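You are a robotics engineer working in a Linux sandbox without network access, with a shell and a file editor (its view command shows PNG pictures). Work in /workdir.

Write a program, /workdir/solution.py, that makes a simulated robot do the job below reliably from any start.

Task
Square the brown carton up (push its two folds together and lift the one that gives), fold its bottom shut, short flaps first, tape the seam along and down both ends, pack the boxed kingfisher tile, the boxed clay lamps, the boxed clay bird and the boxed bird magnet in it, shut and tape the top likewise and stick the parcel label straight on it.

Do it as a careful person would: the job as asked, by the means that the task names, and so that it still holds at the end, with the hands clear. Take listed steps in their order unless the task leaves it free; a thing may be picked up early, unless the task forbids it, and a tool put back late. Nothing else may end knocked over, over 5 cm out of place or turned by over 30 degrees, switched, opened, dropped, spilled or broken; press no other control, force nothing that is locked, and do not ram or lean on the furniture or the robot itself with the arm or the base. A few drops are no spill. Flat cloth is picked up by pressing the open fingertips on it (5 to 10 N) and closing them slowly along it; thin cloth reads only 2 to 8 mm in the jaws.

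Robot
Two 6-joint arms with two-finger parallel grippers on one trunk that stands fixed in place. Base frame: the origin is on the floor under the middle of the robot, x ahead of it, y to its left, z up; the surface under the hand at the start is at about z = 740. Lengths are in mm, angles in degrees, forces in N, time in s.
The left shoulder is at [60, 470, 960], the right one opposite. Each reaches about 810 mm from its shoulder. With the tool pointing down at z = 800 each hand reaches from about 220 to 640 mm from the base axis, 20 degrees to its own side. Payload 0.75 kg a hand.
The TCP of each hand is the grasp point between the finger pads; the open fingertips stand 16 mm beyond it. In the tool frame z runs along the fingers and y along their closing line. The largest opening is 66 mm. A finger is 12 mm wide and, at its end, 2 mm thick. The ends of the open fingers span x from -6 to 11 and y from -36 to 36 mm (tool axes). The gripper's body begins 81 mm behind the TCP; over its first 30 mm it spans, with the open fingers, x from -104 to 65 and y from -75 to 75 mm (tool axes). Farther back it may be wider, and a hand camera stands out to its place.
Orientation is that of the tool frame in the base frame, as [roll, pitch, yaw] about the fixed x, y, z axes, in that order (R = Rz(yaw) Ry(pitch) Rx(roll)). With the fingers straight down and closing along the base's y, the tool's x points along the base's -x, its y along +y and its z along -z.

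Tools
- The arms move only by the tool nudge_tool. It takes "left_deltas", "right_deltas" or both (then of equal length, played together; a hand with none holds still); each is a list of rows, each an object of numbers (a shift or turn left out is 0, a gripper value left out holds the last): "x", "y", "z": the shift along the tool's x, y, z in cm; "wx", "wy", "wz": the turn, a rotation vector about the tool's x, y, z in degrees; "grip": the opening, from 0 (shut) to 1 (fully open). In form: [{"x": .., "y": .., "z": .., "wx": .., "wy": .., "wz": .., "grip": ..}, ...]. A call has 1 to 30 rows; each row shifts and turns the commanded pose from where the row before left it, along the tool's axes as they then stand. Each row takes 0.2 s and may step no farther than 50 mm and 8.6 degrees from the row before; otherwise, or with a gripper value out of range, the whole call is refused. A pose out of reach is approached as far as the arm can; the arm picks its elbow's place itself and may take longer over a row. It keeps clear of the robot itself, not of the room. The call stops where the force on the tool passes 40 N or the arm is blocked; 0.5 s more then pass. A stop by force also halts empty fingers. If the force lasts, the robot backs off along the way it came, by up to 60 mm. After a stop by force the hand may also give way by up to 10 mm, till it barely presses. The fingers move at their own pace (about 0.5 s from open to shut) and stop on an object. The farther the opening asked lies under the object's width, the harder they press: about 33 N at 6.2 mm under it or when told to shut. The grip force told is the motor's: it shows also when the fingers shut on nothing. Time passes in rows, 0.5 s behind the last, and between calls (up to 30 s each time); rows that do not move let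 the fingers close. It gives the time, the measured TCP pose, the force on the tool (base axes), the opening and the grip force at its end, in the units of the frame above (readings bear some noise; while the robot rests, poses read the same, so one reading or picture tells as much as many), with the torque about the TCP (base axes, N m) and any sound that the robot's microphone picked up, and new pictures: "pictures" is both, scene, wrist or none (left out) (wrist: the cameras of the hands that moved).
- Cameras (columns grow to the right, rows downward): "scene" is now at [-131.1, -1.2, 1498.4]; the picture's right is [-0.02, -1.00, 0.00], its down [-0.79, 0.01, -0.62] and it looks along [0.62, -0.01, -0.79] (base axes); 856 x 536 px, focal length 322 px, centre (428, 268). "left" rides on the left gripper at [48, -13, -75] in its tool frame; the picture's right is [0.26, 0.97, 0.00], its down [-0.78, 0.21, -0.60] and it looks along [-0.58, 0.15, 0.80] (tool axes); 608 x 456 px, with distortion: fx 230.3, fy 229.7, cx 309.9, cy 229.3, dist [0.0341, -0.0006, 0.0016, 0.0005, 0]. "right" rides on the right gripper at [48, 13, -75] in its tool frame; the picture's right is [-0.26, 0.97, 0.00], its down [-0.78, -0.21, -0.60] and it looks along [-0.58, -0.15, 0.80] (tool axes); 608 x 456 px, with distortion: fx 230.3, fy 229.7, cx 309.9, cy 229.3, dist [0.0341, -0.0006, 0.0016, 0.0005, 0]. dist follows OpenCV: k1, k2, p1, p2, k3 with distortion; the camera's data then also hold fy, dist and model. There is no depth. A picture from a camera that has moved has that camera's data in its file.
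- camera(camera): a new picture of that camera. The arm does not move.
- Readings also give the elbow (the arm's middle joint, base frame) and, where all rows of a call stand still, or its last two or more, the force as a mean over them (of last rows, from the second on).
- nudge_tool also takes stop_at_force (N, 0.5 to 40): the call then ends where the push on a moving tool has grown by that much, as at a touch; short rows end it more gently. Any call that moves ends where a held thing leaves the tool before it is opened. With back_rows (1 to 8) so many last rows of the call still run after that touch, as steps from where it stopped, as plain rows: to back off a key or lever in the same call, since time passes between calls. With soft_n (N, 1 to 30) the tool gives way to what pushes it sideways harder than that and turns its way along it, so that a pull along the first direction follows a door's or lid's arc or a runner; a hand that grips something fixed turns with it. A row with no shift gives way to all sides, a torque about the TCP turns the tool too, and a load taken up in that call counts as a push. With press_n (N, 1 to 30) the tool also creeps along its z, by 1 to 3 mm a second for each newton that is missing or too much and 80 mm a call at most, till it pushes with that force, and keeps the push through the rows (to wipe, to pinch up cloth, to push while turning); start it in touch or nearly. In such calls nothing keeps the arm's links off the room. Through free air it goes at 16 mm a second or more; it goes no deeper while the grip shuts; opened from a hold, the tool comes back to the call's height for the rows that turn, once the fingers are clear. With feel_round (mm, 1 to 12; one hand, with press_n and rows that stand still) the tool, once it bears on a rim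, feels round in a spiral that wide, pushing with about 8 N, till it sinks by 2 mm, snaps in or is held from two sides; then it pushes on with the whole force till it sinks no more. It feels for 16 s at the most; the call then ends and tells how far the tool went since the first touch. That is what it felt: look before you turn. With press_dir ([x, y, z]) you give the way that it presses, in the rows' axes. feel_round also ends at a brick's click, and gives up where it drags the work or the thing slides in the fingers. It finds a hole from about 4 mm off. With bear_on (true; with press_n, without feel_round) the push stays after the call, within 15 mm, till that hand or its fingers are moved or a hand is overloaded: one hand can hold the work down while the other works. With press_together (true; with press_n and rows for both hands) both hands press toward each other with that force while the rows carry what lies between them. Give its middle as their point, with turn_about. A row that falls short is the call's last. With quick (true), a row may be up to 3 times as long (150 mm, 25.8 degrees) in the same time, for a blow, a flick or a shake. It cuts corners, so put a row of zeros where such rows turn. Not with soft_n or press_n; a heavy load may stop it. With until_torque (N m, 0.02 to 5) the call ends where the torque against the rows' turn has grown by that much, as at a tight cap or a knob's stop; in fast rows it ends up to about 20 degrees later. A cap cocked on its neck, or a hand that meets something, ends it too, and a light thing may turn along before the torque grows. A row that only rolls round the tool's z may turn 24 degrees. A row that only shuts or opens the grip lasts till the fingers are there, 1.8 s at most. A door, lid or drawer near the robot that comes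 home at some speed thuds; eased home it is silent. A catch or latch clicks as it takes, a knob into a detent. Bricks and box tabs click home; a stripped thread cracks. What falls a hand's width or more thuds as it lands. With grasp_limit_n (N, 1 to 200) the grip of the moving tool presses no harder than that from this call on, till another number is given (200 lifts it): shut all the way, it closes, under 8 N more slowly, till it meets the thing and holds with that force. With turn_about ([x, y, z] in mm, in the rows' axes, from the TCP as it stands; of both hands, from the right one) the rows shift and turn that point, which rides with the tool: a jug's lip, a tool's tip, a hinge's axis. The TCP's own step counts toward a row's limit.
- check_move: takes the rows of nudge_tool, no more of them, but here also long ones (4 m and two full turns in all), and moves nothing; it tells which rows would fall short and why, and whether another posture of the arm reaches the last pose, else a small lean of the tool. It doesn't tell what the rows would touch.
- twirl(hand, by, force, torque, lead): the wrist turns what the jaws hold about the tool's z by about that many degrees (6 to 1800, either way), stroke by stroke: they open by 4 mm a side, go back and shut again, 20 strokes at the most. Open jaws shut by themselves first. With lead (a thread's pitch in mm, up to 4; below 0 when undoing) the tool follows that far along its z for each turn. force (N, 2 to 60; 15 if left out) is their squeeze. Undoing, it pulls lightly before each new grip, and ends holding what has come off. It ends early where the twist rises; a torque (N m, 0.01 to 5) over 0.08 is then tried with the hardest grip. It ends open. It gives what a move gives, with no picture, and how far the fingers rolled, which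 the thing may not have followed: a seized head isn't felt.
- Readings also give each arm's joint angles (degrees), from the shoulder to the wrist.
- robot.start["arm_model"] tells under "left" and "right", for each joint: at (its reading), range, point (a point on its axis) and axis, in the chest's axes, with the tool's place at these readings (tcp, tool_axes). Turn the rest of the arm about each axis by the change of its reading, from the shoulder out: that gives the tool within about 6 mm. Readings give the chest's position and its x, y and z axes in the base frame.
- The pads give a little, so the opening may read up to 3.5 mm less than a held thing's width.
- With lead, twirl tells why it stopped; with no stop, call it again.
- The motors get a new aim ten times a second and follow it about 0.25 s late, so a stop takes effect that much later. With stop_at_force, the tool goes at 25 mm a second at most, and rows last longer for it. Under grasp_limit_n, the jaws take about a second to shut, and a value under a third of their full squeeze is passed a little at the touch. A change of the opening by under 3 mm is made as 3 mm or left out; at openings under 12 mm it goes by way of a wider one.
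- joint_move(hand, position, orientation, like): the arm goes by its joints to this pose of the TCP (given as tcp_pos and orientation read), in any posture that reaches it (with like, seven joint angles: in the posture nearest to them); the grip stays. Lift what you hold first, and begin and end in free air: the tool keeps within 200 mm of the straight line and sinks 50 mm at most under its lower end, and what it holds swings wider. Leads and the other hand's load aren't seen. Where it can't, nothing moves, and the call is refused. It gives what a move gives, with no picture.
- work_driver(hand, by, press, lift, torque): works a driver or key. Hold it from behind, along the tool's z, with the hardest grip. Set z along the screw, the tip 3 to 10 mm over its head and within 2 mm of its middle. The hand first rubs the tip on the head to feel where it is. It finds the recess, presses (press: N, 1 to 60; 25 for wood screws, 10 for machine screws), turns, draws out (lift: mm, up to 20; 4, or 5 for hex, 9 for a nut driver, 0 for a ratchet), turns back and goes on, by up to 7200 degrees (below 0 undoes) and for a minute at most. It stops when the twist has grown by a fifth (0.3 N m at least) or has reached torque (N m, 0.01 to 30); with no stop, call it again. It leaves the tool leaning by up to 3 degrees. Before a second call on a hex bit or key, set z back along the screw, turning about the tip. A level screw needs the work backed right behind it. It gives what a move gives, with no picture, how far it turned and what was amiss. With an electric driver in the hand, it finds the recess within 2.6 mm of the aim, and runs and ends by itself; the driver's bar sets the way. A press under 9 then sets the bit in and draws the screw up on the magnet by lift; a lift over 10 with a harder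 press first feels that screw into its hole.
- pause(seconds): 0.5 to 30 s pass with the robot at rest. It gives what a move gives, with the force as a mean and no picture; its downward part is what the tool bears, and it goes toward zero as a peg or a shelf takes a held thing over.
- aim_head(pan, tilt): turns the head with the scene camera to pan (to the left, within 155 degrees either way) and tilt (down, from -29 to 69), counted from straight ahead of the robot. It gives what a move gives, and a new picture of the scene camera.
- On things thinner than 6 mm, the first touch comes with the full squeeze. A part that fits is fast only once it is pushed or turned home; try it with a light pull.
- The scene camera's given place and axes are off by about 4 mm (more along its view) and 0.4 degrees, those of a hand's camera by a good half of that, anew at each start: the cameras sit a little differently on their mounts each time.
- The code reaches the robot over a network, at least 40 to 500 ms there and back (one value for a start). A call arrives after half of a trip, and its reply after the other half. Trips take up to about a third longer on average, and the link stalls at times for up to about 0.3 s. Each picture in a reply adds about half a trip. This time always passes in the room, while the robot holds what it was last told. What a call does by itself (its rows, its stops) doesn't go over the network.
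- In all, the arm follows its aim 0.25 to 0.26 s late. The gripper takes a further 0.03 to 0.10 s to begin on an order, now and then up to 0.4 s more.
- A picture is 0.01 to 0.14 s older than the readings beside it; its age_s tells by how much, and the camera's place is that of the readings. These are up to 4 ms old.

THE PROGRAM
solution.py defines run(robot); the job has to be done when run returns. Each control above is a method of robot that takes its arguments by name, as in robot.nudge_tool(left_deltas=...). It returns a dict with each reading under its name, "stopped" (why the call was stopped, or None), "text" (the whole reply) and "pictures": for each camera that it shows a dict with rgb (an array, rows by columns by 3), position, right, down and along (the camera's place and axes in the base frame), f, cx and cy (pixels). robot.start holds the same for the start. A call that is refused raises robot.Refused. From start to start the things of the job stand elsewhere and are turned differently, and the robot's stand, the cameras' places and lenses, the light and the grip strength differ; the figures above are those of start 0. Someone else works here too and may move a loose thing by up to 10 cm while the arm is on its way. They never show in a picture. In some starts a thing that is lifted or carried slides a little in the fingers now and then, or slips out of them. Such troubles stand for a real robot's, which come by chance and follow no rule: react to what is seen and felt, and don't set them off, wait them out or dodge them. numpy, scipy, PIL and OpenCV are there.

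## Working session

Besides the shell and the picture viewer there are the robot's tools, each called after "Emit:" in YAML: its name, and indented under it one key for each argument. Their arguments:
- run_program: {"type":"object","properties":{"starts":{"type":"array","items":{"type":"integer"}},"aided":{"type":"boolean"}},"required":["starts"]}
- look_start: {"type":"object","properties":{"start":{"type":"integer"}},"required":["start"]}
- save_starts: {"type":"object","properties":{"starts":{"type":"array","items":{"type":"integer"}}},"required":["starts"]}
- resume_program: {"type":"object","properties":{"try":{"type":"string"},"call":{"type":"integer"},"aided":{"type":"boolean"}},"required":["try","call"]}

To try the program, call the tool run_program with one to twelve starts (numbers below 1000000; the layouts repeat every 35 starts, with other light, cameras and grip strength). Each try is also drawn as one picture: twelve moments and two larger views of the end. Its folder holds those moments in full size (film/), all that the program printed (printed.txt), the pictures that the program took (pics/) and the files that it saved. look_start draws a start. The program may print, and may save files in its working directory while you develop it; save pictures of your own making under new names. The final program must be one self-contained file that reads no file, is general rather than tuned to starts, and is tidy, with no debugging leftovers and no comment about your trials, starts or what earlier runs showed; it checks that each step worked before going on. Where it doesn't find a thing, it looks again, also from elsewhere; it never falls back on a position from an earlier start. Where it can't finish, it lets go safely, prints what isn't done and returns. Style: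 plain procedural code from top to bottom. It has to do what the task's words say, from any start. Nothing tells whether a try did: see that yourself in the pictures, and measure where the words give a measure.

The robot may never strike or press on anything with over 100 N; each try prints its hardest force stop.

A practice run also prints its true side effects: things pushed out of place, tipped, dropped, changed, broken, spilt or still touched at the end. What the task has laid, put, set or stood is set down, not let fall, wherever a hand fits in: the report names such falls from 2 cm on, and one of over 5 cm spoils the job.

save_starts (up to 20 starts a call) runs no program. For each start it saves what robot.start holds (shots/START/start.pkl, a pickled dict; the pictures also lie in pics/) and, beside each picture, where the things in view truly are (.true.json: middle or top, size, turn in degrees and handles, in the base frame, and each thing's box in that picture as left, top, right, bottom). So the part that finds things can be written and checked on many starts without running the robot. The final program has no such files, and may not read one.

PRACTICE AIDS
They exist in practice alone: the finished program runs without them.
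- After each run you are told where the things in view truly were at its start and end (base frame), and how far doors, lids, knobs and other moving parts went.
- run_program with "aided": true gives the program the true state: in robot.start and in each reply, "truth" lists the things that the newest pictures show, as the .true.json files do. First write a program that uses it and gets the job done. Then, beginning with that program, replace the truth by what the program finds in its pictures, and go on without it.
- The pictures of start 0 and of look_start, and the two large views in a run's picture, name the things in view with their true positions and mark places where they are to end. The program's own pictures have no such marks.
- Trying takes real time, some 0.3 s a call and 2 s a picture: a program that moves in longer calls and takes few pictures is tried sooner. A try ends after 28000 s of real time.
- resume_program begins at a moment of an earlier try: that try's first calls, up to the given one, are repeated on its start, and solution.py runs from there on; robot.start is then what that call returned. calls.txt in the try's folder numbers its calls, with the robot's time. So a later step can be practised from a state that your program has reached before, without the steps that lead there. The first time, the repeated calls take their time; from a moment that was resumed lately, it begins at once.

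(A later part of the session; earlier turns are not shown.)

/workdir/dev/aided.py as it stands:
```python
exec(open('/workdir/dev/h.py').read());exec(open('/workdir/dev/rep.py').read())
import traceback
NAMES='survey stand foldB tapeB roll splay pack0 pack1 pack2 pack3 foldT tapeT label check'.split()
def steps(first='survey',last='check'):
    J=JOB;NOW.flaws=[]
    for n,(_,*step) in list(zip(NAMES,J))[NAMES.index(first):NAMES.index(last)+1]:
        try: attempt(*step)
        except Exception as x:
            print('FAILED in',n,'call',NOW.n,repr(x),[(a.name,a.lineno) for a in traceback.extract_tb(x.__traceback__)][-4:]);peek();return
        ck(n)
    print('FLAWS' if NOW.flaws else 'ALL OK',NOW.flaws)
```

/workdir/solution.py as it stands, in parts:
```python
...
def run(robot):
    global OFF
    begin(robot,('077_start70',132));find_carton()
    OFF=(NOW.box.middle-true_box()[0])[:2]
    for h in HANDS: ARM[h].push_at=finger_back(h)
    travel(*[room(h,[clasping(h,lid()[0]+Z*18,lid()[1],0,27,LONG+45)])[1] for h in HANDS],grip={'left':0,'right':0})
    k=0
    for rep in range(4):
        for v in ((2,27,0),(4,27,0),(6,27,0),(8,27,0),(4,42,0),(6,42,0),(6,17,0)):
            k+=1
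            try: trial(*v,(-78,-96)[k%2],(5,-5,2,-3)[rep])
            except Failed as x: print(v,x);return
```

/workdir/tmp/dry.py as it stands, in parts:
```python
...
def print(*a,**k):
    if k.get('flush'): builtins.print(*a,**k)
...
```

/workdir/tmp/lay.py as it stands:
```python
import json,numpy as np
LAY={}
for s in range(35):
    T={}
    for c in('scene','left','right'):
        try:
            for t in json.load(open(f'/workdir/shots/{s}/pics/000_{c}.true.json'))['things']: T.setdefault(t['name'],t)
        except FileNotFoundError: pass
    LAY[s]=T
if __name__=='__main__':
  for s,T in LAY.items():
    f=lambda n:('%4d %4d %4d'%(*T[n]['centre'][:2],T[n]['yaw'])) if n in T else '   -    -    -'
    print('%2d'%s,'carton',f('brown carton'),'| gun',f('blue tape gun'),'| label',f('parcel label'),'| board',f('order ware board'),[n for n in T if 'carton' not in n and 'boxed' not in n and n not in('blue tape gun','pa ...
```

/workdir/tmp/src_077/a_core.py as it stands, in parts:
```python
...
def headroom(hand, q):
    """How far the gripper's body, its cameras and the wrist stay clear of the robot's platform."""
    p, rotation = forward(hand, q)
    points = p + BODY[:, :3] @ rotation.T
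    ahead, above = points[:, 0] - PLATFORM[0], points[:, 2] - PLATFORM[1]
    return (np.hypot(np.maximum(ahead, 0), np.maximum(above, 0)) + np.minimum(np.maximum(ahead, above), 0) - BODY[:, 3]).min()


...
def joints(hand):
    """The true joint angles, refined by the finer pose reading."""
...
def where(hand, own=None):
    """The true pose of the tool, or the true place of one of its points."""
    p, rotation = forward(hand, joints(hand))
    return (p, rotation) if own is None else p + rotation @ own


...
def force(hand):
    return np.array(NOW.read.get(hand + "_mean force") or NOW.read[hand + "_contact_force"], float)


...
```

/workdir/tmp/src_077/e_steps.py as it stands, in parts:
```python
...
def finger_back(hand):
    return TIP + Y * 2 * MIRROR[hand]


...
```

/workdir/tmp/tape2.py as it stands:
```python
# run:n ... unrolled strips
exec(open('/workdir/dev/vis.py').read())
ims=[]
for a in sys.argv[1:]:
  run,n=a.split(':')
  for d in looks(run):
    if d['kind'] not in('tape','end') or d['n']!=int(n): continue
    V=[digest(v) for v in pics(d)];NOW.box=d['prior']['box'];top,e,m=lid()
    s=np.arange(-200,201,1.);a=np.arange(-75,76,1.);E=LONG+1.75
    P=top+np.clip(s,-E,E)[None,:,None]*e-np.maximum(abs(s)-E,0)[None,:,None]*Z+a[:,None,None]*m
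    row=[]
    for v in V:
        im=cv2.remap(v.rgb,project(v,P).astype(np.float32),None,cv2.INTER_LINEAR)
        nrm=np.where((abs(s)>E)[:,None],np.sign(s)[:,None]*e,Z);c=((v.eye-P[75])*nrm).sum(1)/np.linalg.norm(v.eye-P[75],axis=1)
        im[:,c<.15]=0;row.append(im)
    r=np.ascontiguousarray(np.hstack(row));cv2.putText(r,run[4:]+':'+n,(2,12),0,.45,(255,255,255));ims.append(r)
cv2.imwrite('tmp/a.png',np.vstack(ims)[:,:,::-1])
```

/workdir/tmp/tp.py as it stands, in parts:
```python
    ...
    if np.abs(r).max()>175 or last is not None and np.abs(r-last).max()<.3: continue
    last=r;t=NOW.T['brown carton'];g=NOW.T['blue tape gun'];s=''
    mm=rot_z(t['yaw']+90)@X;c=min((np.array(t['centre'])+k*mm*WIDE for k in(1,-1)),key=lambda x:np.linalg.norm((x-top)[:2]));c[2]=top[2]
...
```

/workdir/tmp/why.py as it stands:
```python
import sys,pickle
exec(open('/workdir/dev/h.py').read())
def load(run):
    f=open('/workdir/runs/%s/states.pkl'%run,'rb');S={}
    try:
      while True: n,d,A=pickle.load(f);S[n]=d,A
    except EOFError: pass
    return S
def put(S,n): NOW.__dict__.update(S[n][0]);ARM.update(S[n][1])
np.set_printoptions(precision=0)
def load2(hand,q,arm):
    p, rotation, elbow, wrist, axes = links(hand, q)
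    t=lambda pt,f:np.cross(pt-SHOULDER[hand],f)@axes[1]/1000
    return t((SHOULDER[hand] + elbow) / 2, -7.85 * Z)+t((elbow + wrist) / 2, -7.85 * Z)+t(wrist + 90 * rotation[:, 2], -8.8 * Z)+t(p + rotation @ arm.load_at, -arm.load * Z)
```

```bash
cd /workdir; python3 tmp/tp.py 077_start94 214 240; python3 tmp/tape2.py 077_start94:312 077_start75:258 077_start94:461; python3 - <<'E'
exec(open('/workdir/tmp/why.py').read())
S=load('077_start70')
for n in range(831,854):
    if n in S and n not in (832,833,843,844,846,847):
        put(S,n);c=NOW.T['brown carton']
        print(n,*[ '%s %s F %s'%(h[0],where(h,finger_back(h)),force(h)) for h in HANDS],'C',np.array(c['centre']),round(c['yaw']),'%.0f'%headroom('left',joints('left')))
print(where('left')[1])
E
```

```text
214 aim [-161  10] is [-161  -1  8] F [ 4 -5 -4] g220 T [-158  -0  13] l-41
216 aim [-131 -44] is [-131  -1 -47] F [-1 1 -2] g220 T [-130  -2 -46] l-52
217 aim [-131 -44] is [-129  -2 -45] F [ 1 -1 -8] g220 T [-128  -1 -44] l-52
218 aim [-131 -44] is [-130  -1 -44] F [-0 -0 -8] g220 T [-128  1 -42] l-52
219 aim [-120 -44] is [-117  0 -46] F [-10  5 -7] g227 T [-123  -0 -58] l-47
220 aim [-121 -37] is [-109  -0 -40] F [-6 1 -7] g241 T [-123  -0 -66] l-42
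221 aim [-121  -5] is [-109  -1  -7] F [-3 0 -8] g245 T [-123  2 -36] l-43
222 aim [-121  17] is [-110  -1  15] F [-3 0 -8] g245 T [-123  3 -14] l-45
223 aim [-120  17] is [-110  -1  16] F [-3 0 -8] g245 T [-122  2 -13] l-45
224 aim [-124  -8] is [-124  -1  -9] F [-1 1 -2] g238 T [-133  -1 -34] l-47
225 aim [-122  22] is [-123  -1  18] F [-5 6 -6] g227 T [-129  1  5] l-40
229 aim [-92 26] is [-91 -3 21] F [-3 7 -5] g220 T [-82  6 21] l-8
230 aim [-92 12] is [-92 -2 12] F [-1 1 4] g220 T [-83  6 13] l-7
231 aim [-10 12] is [-10 -2 11] F [-1 5 2] g220 T [ 1 -0 12] l-7
233 aim [-10 12] is [-10 -3 11] F [-1 5 1] g220 T [ 4 0 13] l-8
234 aim [-10 12] is [-10 -4 11] F [-1 3 1] g220 T [ 5 0 13] l-8
238 aim [97 12] is [97 -2 11] F [-2 -4 3] g220 T [103  1 12] l-5
239 aim [97 20] is [98 -0 18] F [ 0 -0 -7] g220 T [102  6 17] l-5
240 aim [124 18] is [128 -1 17] F [-3 -5 -4] g220 T [130  6 15] l28
831 l [359. 170. 861.] F [0. 0. 1.] r [ 345. -133.  860.] F [-0. -0.  2.] C [279.  20. 792.] 87 79
834 l [359. 170. 861.] F [0. 1. 0.] r [ 345. -133.  860.] F [0. 0. 2.] C [279.  20. 792.] 87 79
835 l [358. 171. 860.] F [0. 1. 3.] r [ 350. -133.  861.] F [-4. -2.  1.] C [279.  20. 792.] 87 76
836 l [358. 141. 800.] F [-2.  2.  2.] r [ 352. -102.  802.] F [-3. -2.  1.] C [279.  20. 792.] 87 59
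837 l [359. 127. 802.] F [-4. 17.  6.] r [351. -89. 804.] F [ -8. -18.   6.] C [281.  21. 792.] 87 60
838 l [461.  97. 802.] F [0. 8. 3.] r [310. -56. 801.] F [-2. -2.  0.] C [333.  74. 792.] 44 207
839 l [472. 106. 802.] F [-3.  2.  2.] r [301. -66. 801.] F [ 3.  3. -3.] C [333.  73. 792.] 44 217
840 l [493. 129. 859.] F [-0. -0. -3.] r [279. -88. 860.] F [ 3.  3. -2.] C [333.  73. 792.] 44 256
841 l [493. 129. 859.] F [-1.  0. -3.] r [279. -88. 860.] F [ 3.  3. -2.] C [333.  73. 792.] 44 256
842 l [493. 129. 859.] F [-1.  0. -3.] r [279. -88. 860.] F [ 3.  3. -2.] C [333.  73. 792.] 44 256
845 l [475. 112. 887.] F [ 2. -4. -2.] r [370. -40. 875.] F [-4. -3.  1.] C [333.  73. 792.] 44 195
848 l [299. 104. 861.] F [ 3. -5. -2.] r [474. -68. 862.] F [-6. -4. -0.] C [333.  73. 792.] 44 95
849 l [299. 104. 861.] F [ 3. -5. -2.] r [474. -68. 862.] F [-6. -4. -0.] C [333.  73. 792.] 44 95
850 l [298. 107. 861.] F [ 3. -5. -2.] r [471. -67. 860.] F [ 7.  4. -1.] C [333.  73. 792.] 44 95
851 l [320.  85. 801.] F [-2.  4.  2.] r [450. -45. 802.] F [1. 1. 1.] C [333.  73. 792.] 44 66
852 l [326.  78. 805.] F [-0.  1.  1.] r [439. -35. 801.] F [-3. -3.  0.] C [331.  74. 792.] 44 72
853 l [316.  86. 929.] F [-0. -0. -3.] r [439. -35. 802.] F [-2. -2. -0.] C [331.  74. 792.] 44 161
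[[-1. -1.  0.]
 [-1.  1. -0.]
 [ 0. -0. -1.]]
```

View /workdir/tmp/a.png

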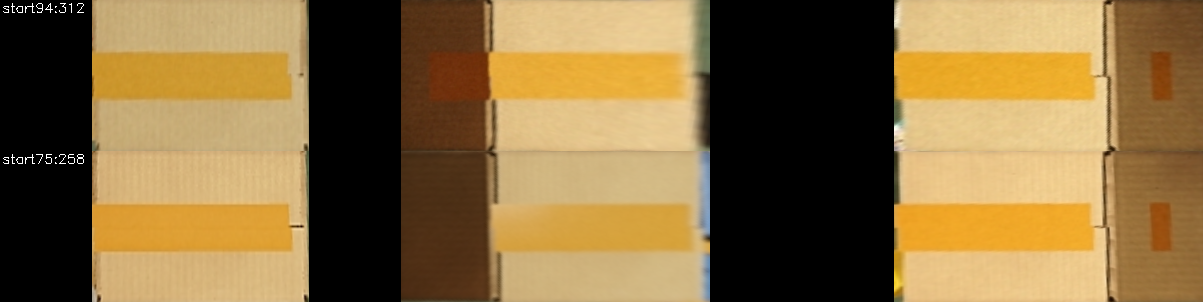

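```bash
cd /workdir; cat tmp/ed.py; cat tmp/dry.py; cat tmp/op.py | head -20; python3 tmp/op.py 077_start89 80 | tail -42 | cut -c1-130
```

```text
def sub(f,pairs):
    f='/workdir/'+f;s=open(f).read()
    for a,b in pairs:
        assert s.count(a)==1,(f,a,s.count(a))
        s=s.replace(a,b)
    open(f,'w').write(s)
def between(f,a,b):
    s=open('/workdir/'+f).read();i=s.index(a);return s[i:s.index(b,i)]
# dry run with an ideal fake robot: checks reach of every step on all layouts
import sys;sys.path.insert(0,'/workdir/tmp')
from lay import LAY
import glob
for f in sorted(glob.glob('/workdir/src/*.py')): exec(compile(open(f).read(),f,'exec'))
import traceback,time
np.set_printoptions(precision=0,suppress=True,linewidth=200)
import os;LIM=int(os.environ.get("LIM",7));W={'left':66,'right':66};LOW={};GM=[0];STEP=['']
def call(name,**k): return {'stopped':None,'text':''}
def joints(h): return ARM[h].q
def opening(h): return W[h]
def force(h): return sleeve()[1]*30*MIRROR[h]*(STEP[0]=='open')
import builtins
def print(*a,**k):
    if k.get('flush'): builtins.print(*a,**k)
def play(paths,grip=None,push=None,**k):
    for h,p in paths.items():
        for q in p:
            v=min(margin(q),abs(q[4]),headroom(h,q),hand_clearance(forward(h,q),0,LP)+4 if STEP[0][:4] in('roll','tape','stan','spla') and not(h=='right' and NOW.gun.middle[1]-40<forward(h,q)[0][1]<NOW.gun.middle[1]+20 and forward(h,q)[0][2]<900) else 99);key=STEP[0]+':'+h[0]
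            if STEP[0][:4]=='tape': GM[0]=max(GM[0],load2(h,q))
            if v<LOW.get(key,(99,))[0]: LOW[key]=(v,q)
        ARM[h].q=p[-1]
    W.update(grip or {});return True
def anchor(h,q): ARM[h].q=q;ARM[h].adrift=False
def jaws(limit=200,**w):
    for h,v in w.items(): W[h]=v or {'stand':3,'tape':22,'labe':0}.get(STEP[0][:5] if STEP[0]=='stand' else STEP[0][:4],0) or (GOODS[list(GOODS)[int(STEP[0][4])]].size[1]-1 if STEP[0][:4]=='pack' else 0)
for n in('find_flat','find_sleeve','find_carton','find_gun','find_label','find_held_label','find_stood'): globals()[n]=lambda *a,**k:0
find_good=check_packed=lambda n:0
find_held_good=lambda n,g:(list(g),0)
find_flaps=lambda *a:0
def log(*a):
    if a[0][:5]=='table' and a[1:3]!=(20,-35): msg.append(a[1:3])
    if a[0]=='take' and int(a[2].split()[1])<2: msg.append(a[1][-4:]+a[2])
def find_held_gun(): pivot_gun_to(3 if gun_pitch()<30 else 49)
watch_taping=lambda:0
TP=[0]
def taped_parts(): TP[0]+=1;return (TP[0]%2==0 or not os.environ.get('TURN'),True,True)
def load2(hand,q):
    p, rotation, elbow, wrist, axes = links(hand, q);arm=ARM[hand];t=lambda pt,f:cross(pt-SHOULDER[hand],f)@axes[1]/1000
    return t((SHOULDER[hand] + elbow) / 2, -7.85 * Z)+t((elbow + wrist) / 2, -7.85 * Z)+t(wrist + 90 * rotation[:, 2], -8.8 * Z)+(t(p + rotation @ arm.load_at, -arm.load * Z) if arm.load else 0)
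find_packed=find_held_good=lambda n:0
find_held_label=lambda:(0,0)
def _open():
    global where
    w=where
    def fake(h,own=None):
        if own is None: return w(h)
        p=w(h,own);p[2]=max(p[2],TABLE+(0.8 if h=='right' else 3));return p
    where=fake
    try: open_carton()
    finally: where=w
STEPS=[('open',_open),('stand',lambda:stand_carton(True)),('foldB',fold_flaps),('tapeB',lambda:tape_seam(roll_place())),('roll',turn_over),('splay',open_top)]+[('pack%d'%i,(lambda n:lambda:pack(n))(n)) for i,n in enumerate(GOODS)]+[
 ('foldT',fold_flaps),('tapeT',lambda:tape_seam(work_place())),('label',label_parcel)]
for s in map(int,sys.argv[1:]):
    T=LAY[s];LOW.clear();GM[0]=0;t0=time.time()
    if 'brown carton' not in T: continue
    for h in HANDS: ARM[h]=SimpleNamespace(q=SURVEY[-1].copy(),adrift=False,holds=None,push=np.zeros(3),load=0,push_at=TIP,offset=np.zeros(6))
    t=T['brown carton'];NOW.box=carton_state(t['centre'],t['yaw'],'sleeve',2);NOW.origin=NOW.box.middle[:2].copy();NOW.edge_height,NOW.gun_place,NOW.packed=None,None,{}
    t=T['parcel label'];NOW.label=SimpleNamespace(middle=np.array(t['centre']),az=t['yaw']+90);NOW.gun=SimpleNamespace(middle=NOW.label.middle+rot_z(t['yaw']+90)@[0,133,-46],az=t['yaw']+90)
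    NOW.goods={n:good_state(n,np.r_[T['boxed '+n]['centre'][:2],BOARD],T['boxed '+n]['yaw']) for n in GOODS};msg=[]
    NOW.flaws=[]
    for n,f in STEPS:
        STEP[0]=n;LP=loose_points()
        try: f()
        except Failed as x:
            tb=[a for a in traceback.extract_tb(x.__traceback__) if 'e_steps' in a.filename][-1];msg.append('FAIL %s %s:%s'%(n,tb.name,[a.name for a in traceback.extract_tb(x.__traceback__)][-4:]))
            for h in HANDS: ARM[h].q=SURVEY[-1].copy()
            if n=='stand': NOW.box=carton_state(work_place(),-90,'bottom up')
            if n[:4]=='roll': NOW.box=carton_state(work_place(),-90,'upright')
            for h in HANDS: ARM[h].holds=None
    print(s,NOW.origin,'G%.1f'%GM[0],msg,' '.join('%s=%.0f%s'%(k,v[0],v[1]) for k,v in LOW.items() if v[0]<LIM),flush=True)
# trace of the opening in the carton's frame (true carton): along e, z
import sys,pickle
exec(open('/workdir/dev/h.py').read())
f=open('/workdir/runs/%s/states.pkl'%sys.argv[1],'rb');S={}
try:
  while True: n,d,A=pickle.load(f);S[n]=d,A
except EOFError: pass
last=None;k=0
for n in sorted(S):
    NOW.__dict__.update(S[n][0]);ARM.update(S[n][1])
    if not hasattr(NOW,'goods') or NOW.box.shear>10 or not np.allclose(ARM['right'].push_at,EDGE): continue
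    c,e,nn=sleeve();L=where('left',CORNER);R=where('right',EDGE);T=NOW.T;t=T['brown carton']
    tr=' true dx %.1f z %.1f tilt %.1f W %.1f'%((np.array(t['centre'])-c)@e,t['centre'][2]-740,t['tilt'],T['brown carton left wall']['now']) if t['n']==n else ''
    print(n,'L %.1f z%.1f F %.0f %.0f | R %.1f z%.1f F %.0f %.0f'%((L-c)@e+105,L[2]-740,force('left')@e,force('left')[2],(R-c)@e-255,R[2]-740,force('right')@e,force('right')[2])+tr)
    k+=1
    if k>=int(sys.argv[2]): break
72 L -1.7 z2.3 F -0 5 | R 6.7 z11.2 F -2 -3 true dx 1.4 z 2.0 tilt 0.0 W 2.0
73 L -1.6 z2.3 F -6 7 | R 3.7 z7.2 F 13 7 true dx 1.1 z 2.0 tilt 0.0 W 2.0
74 L -2.2 z2.1 F -12 7 | R 2.7 z7.2 F 20 11 true dx 0.2 z 2.0 tilt 0.0 W 2.0
75 L -2.2 z2.2 F -20 8 | R 2.5 z7.2 F 25 8 true dx 0.2 z 2.0 tilt 0.0 W 2.0
76 L -3.0 z2.3 F -27 13 | R 2.0 z7.1 F 37 16 true dx -0.1 z 2.0 tilt 0.0 W 2.0
77 L -3.1 z2.4 F -2 4 | R 2.0 z7.1 F 2 6 true dx -0.1 z 2.0 tilt 0.0 W 2.0
78 L -14.4 z126.6 F 0 -3 | R 2.2 z7.0 F 0 -0 true dx -0.3 z 2.0 tilt 0.0 W 2.0
79 L -14.4 z128.4 F 1 -3 | R 13.7 z129.2 F -0 -3 true dx -0.3 z 2.0 tilt 0.0 W 2.0
80 L -15.8 z128.4 F -0 -2 | R 13.4 z129.6 F -1 -3 true dx -0.3 z 2.0 tilt 0.0 W 2.0
81 L -15.9 z128.7 F -0 -1 | R 13.3 z129.8 F -2 -0 true dx -0.3 z 2.0 tilt 0.0 W 2.0
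82 L -157.9 z344.3 F -1 1 | R 58.6 z319.6 F -0 -3 true dx -0.3 z 2.0 tilt 0.0 W 2.0
83 L -157.9 z344.3 F -0 1 | R 58.6 z319.6 F -2 -2 true dx -0.3 z 2.0 tilt 0.0 W 2.0
84 L -157.9 z344.3 F -0 1 | R 58.6 z319.6 F -2 -2 true dx -0.3 z 2.0 tilt 0.0 W 2.0
85 L -157.9 z344.3 F -0 1 | R 58.6 z319.6 F -2 -2 true dx -0.3 z 2.0 tilt 0.0 W 2.0
87 L 24.8 z138.0 F -3 0 | R 59.9 z324.6 F -1 -1 true dx 1.0 z 2.0 tilt 0.0 W 2.0
88 L 24.9 z72.4 F 1 2 | R 59.9 z324.8 F -1 -1 true dx 1.0 z 2.0 tilt 0.0 W 2.0
89 L 24.9 z72.4 F -0 2 | R 59.9 z324.8 F 0 0 true dx 1.0 z 2.0 tilt 0.0 W 2.0
90 L 24.9 z72.4 F -0 2 | R 59.9 z324.8 F 0 0 true dx 1.0 z 2.0 tilt 0.0 W 2.0
91 L 24.9 z72.4 F -0 2 | R 59.9 z324.8 F 0 0 true dx 1.0 z 2.0 tilt 0.0 W 2.0
92 L 25.8 z19.7 F -0 2 | R 60.3 z325.1 F -0 -0 true dx 1.6 z 2.0 tilt 0.0 W 2.0
93 L 25.8 z7.9 F -2 11 | R 60.3 z325.2 F -1 -0 true dx 2.3 z 2.0 tilt 0.0 W 2.0
94 L 25.7 z8.2 F -2 8 | R 60.3 z325.3 F -0 -0 true dx 3.9 z 2.0 tilt 0.0 W 2.0
95 L 24.1 z23.6 F -0 -3 | R 60.3 z325.4 F 0 -1 true dx 3.9 z 2.0 tilt 0.0 W 2.0
96 L 23.4 z112.4 F -0 -3 | R 60.4 z325.5 F -1 -1 true dx 3.9 z 2.0 tilt 0.0 W 2.0
97 L 24.4 z112.4 F -0 -3 | R 61.2 z325.5 F -0 0 true dx 3.6 z 2.0 tilt 0.0 W 2.0
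98 L 24.4 z112.4 F -0 -3 | R 61.2 z325.5 F -0 0 true dx 3.6 z 2.0 tilt 0.0 W 2.0
99 L 24.4 z112.4 F -0 -3 | R 61.2 z325.5 F -0 0 true dx 3.6 z 2.0 tilt 0.0 W 2.0
100 L -7.4 z147.6 F 2 -1 | R 8.7 z148.6 F -0 2 true dx 1.0 z 2.0 tilt 0.0 W 2.0
101 L 9.7 z61.0 F 0 2 | R 6.8 z75.4 F -0 2 true dx 1.0 z 2.0 tilt 0.0 W 2.0
102 L 9.7 z61.0 F 0 2 | R 6.8 z75.4 F -1 2 true dx 1.0 z 2.0 tilt 0.0 W 2.0
103 L 9.7 z61.0 F 0 2 | R 6.8 z75.4 F -1 2 true dx 1.0 z 2.0 tilt 0.0 W 2.0
104 L 9.7 z61.0 F 0 2 | R 6.8 z75.4 F -1 2 true dx 1.0 z 2.0 tilt 0.0 W 2.0
105 L -5.3 z20.4 F 2 -2 | R 6.2 z18.0 F -0 2 true dx 1.2 z 2.0 tilt 0.0 W 2.0
106 L -5.9 z1.8 F -5 10 | R 5.5 z-0.2 F 16 25 true dx 1.2 z 2.0 tilt 0.0 W 2.0
107 L -5.7 z2.2 F 1 -2 | R 8.2 z10.8 F -3 -3 true dx 1.2 z 2.0 tilt 0.0 W 2.0
108 L 0.2 z2.1 F -4 6 | R 8.7 z10.9 F -3 -3 true dx 3.7 z 2.0 tilt 0.0 W 2.0
109 L -1.7 z2.1 F -2 2 | R 6.8 z10.7 F -3 -4 true dx 1.4 z 2.0 tilt 0.0 W 2.0
110 L -1.7 z2.1 F -7 7 | R 3.9 z5.3 F 10 3 true dx 1.4 z 2.0 tilt 0.0 W 2.0
111 L -1.7 z2.1 F -13 9 | R 3.5 z4.3 F 17 3 true dx 1.4 z 2.0 tilt 0.0 W 2.0
112 L -1.2 z2.3 F -2 6 | R 5.7 z12.7 F -4 -2 true dx 2.4 z 2.0 tilt 0.0 W 2.0
113 L -1.1 z2.4 F -8 9 | R 2.1 z11.8 F 15 13 true dx 1.4 z 2.0 tilt 0.0 W 2.0
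114 L -1.4 z2.6 F -1 5 | R 3.7 z11.8 F -4 -2 true dx 2.4 z 2.0 tilt 0.0 W 2.0
```

```bash
cd /workdir; wc -l src/*.py; cat solution.py | head -20
```

```text
   486 src/a_core.py
   168 src/b_camera.py
   121 src/c_scene.py
   133 src/d1_match.py
   356 src/d2_find.py
   839 src/e_steps.py
   107 src/f_run.py
  2210 total
exec(open('/workdir/dev/aided.py').read())
def true_box():
    t=NOW.T['brown carton'];c=np.array(t['centre'],float);m=rot_z(t['yaw']+90)@X
    c=min((c+s*m*WIDE for s in(1,-1)),key=lambda x:np.linalg.norm((x-NOW.box.middle)[:2]))
    return c,NOW.box.az+wrap(t['yaw']-NOW.box.az,180)
def trial(F,tilt,gap,goal,err):
    box=NOW.box;c,az=true_box();box.middle[:2]=c[:2]+OFF;box.az=az+err
    def stations():
        start,g=lid()[0]-Z*42,np.r_[375,20,lid()[0][2]-42]
        return [(start+(g-start)*s+Z*up,box.az+(goal-box.az)*s,0) for s,up in ((0,0),(0,20),(.5,20),(1,20),(1,0))]
    def pose(hand,st,up=0,out=0,t=tilt):
        p,R=clasping(hand,st[0]+Z*up,rot_z(st[1])@X,st[2],t,LONG+out);return p-R[:,1]*MIRROR[hand]*gap/2,R
    way=stations()
    R={h:[pose(h,way[0],60,45),pose(h,way[0],0,14)]+[pose(h,s) for s in way]+[pose(h,way[-1],0,15),pose(h,way[-1],60,45)] for h in HANDS}
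    both(R,0,rest=0,grip={'left':gap,'right':gap});both(R,1)
    N=F;sl=[]
    for _ in range(3):
        both(R,2,speed=25,push=squeeze(box.az,N));slack=(miss('left')-miss('right'))@rot_z(box.az)@X/2;sl.append(slack)
        N0,N=N,F+2.3*slack
        if abs(N-N0)<1: break
```

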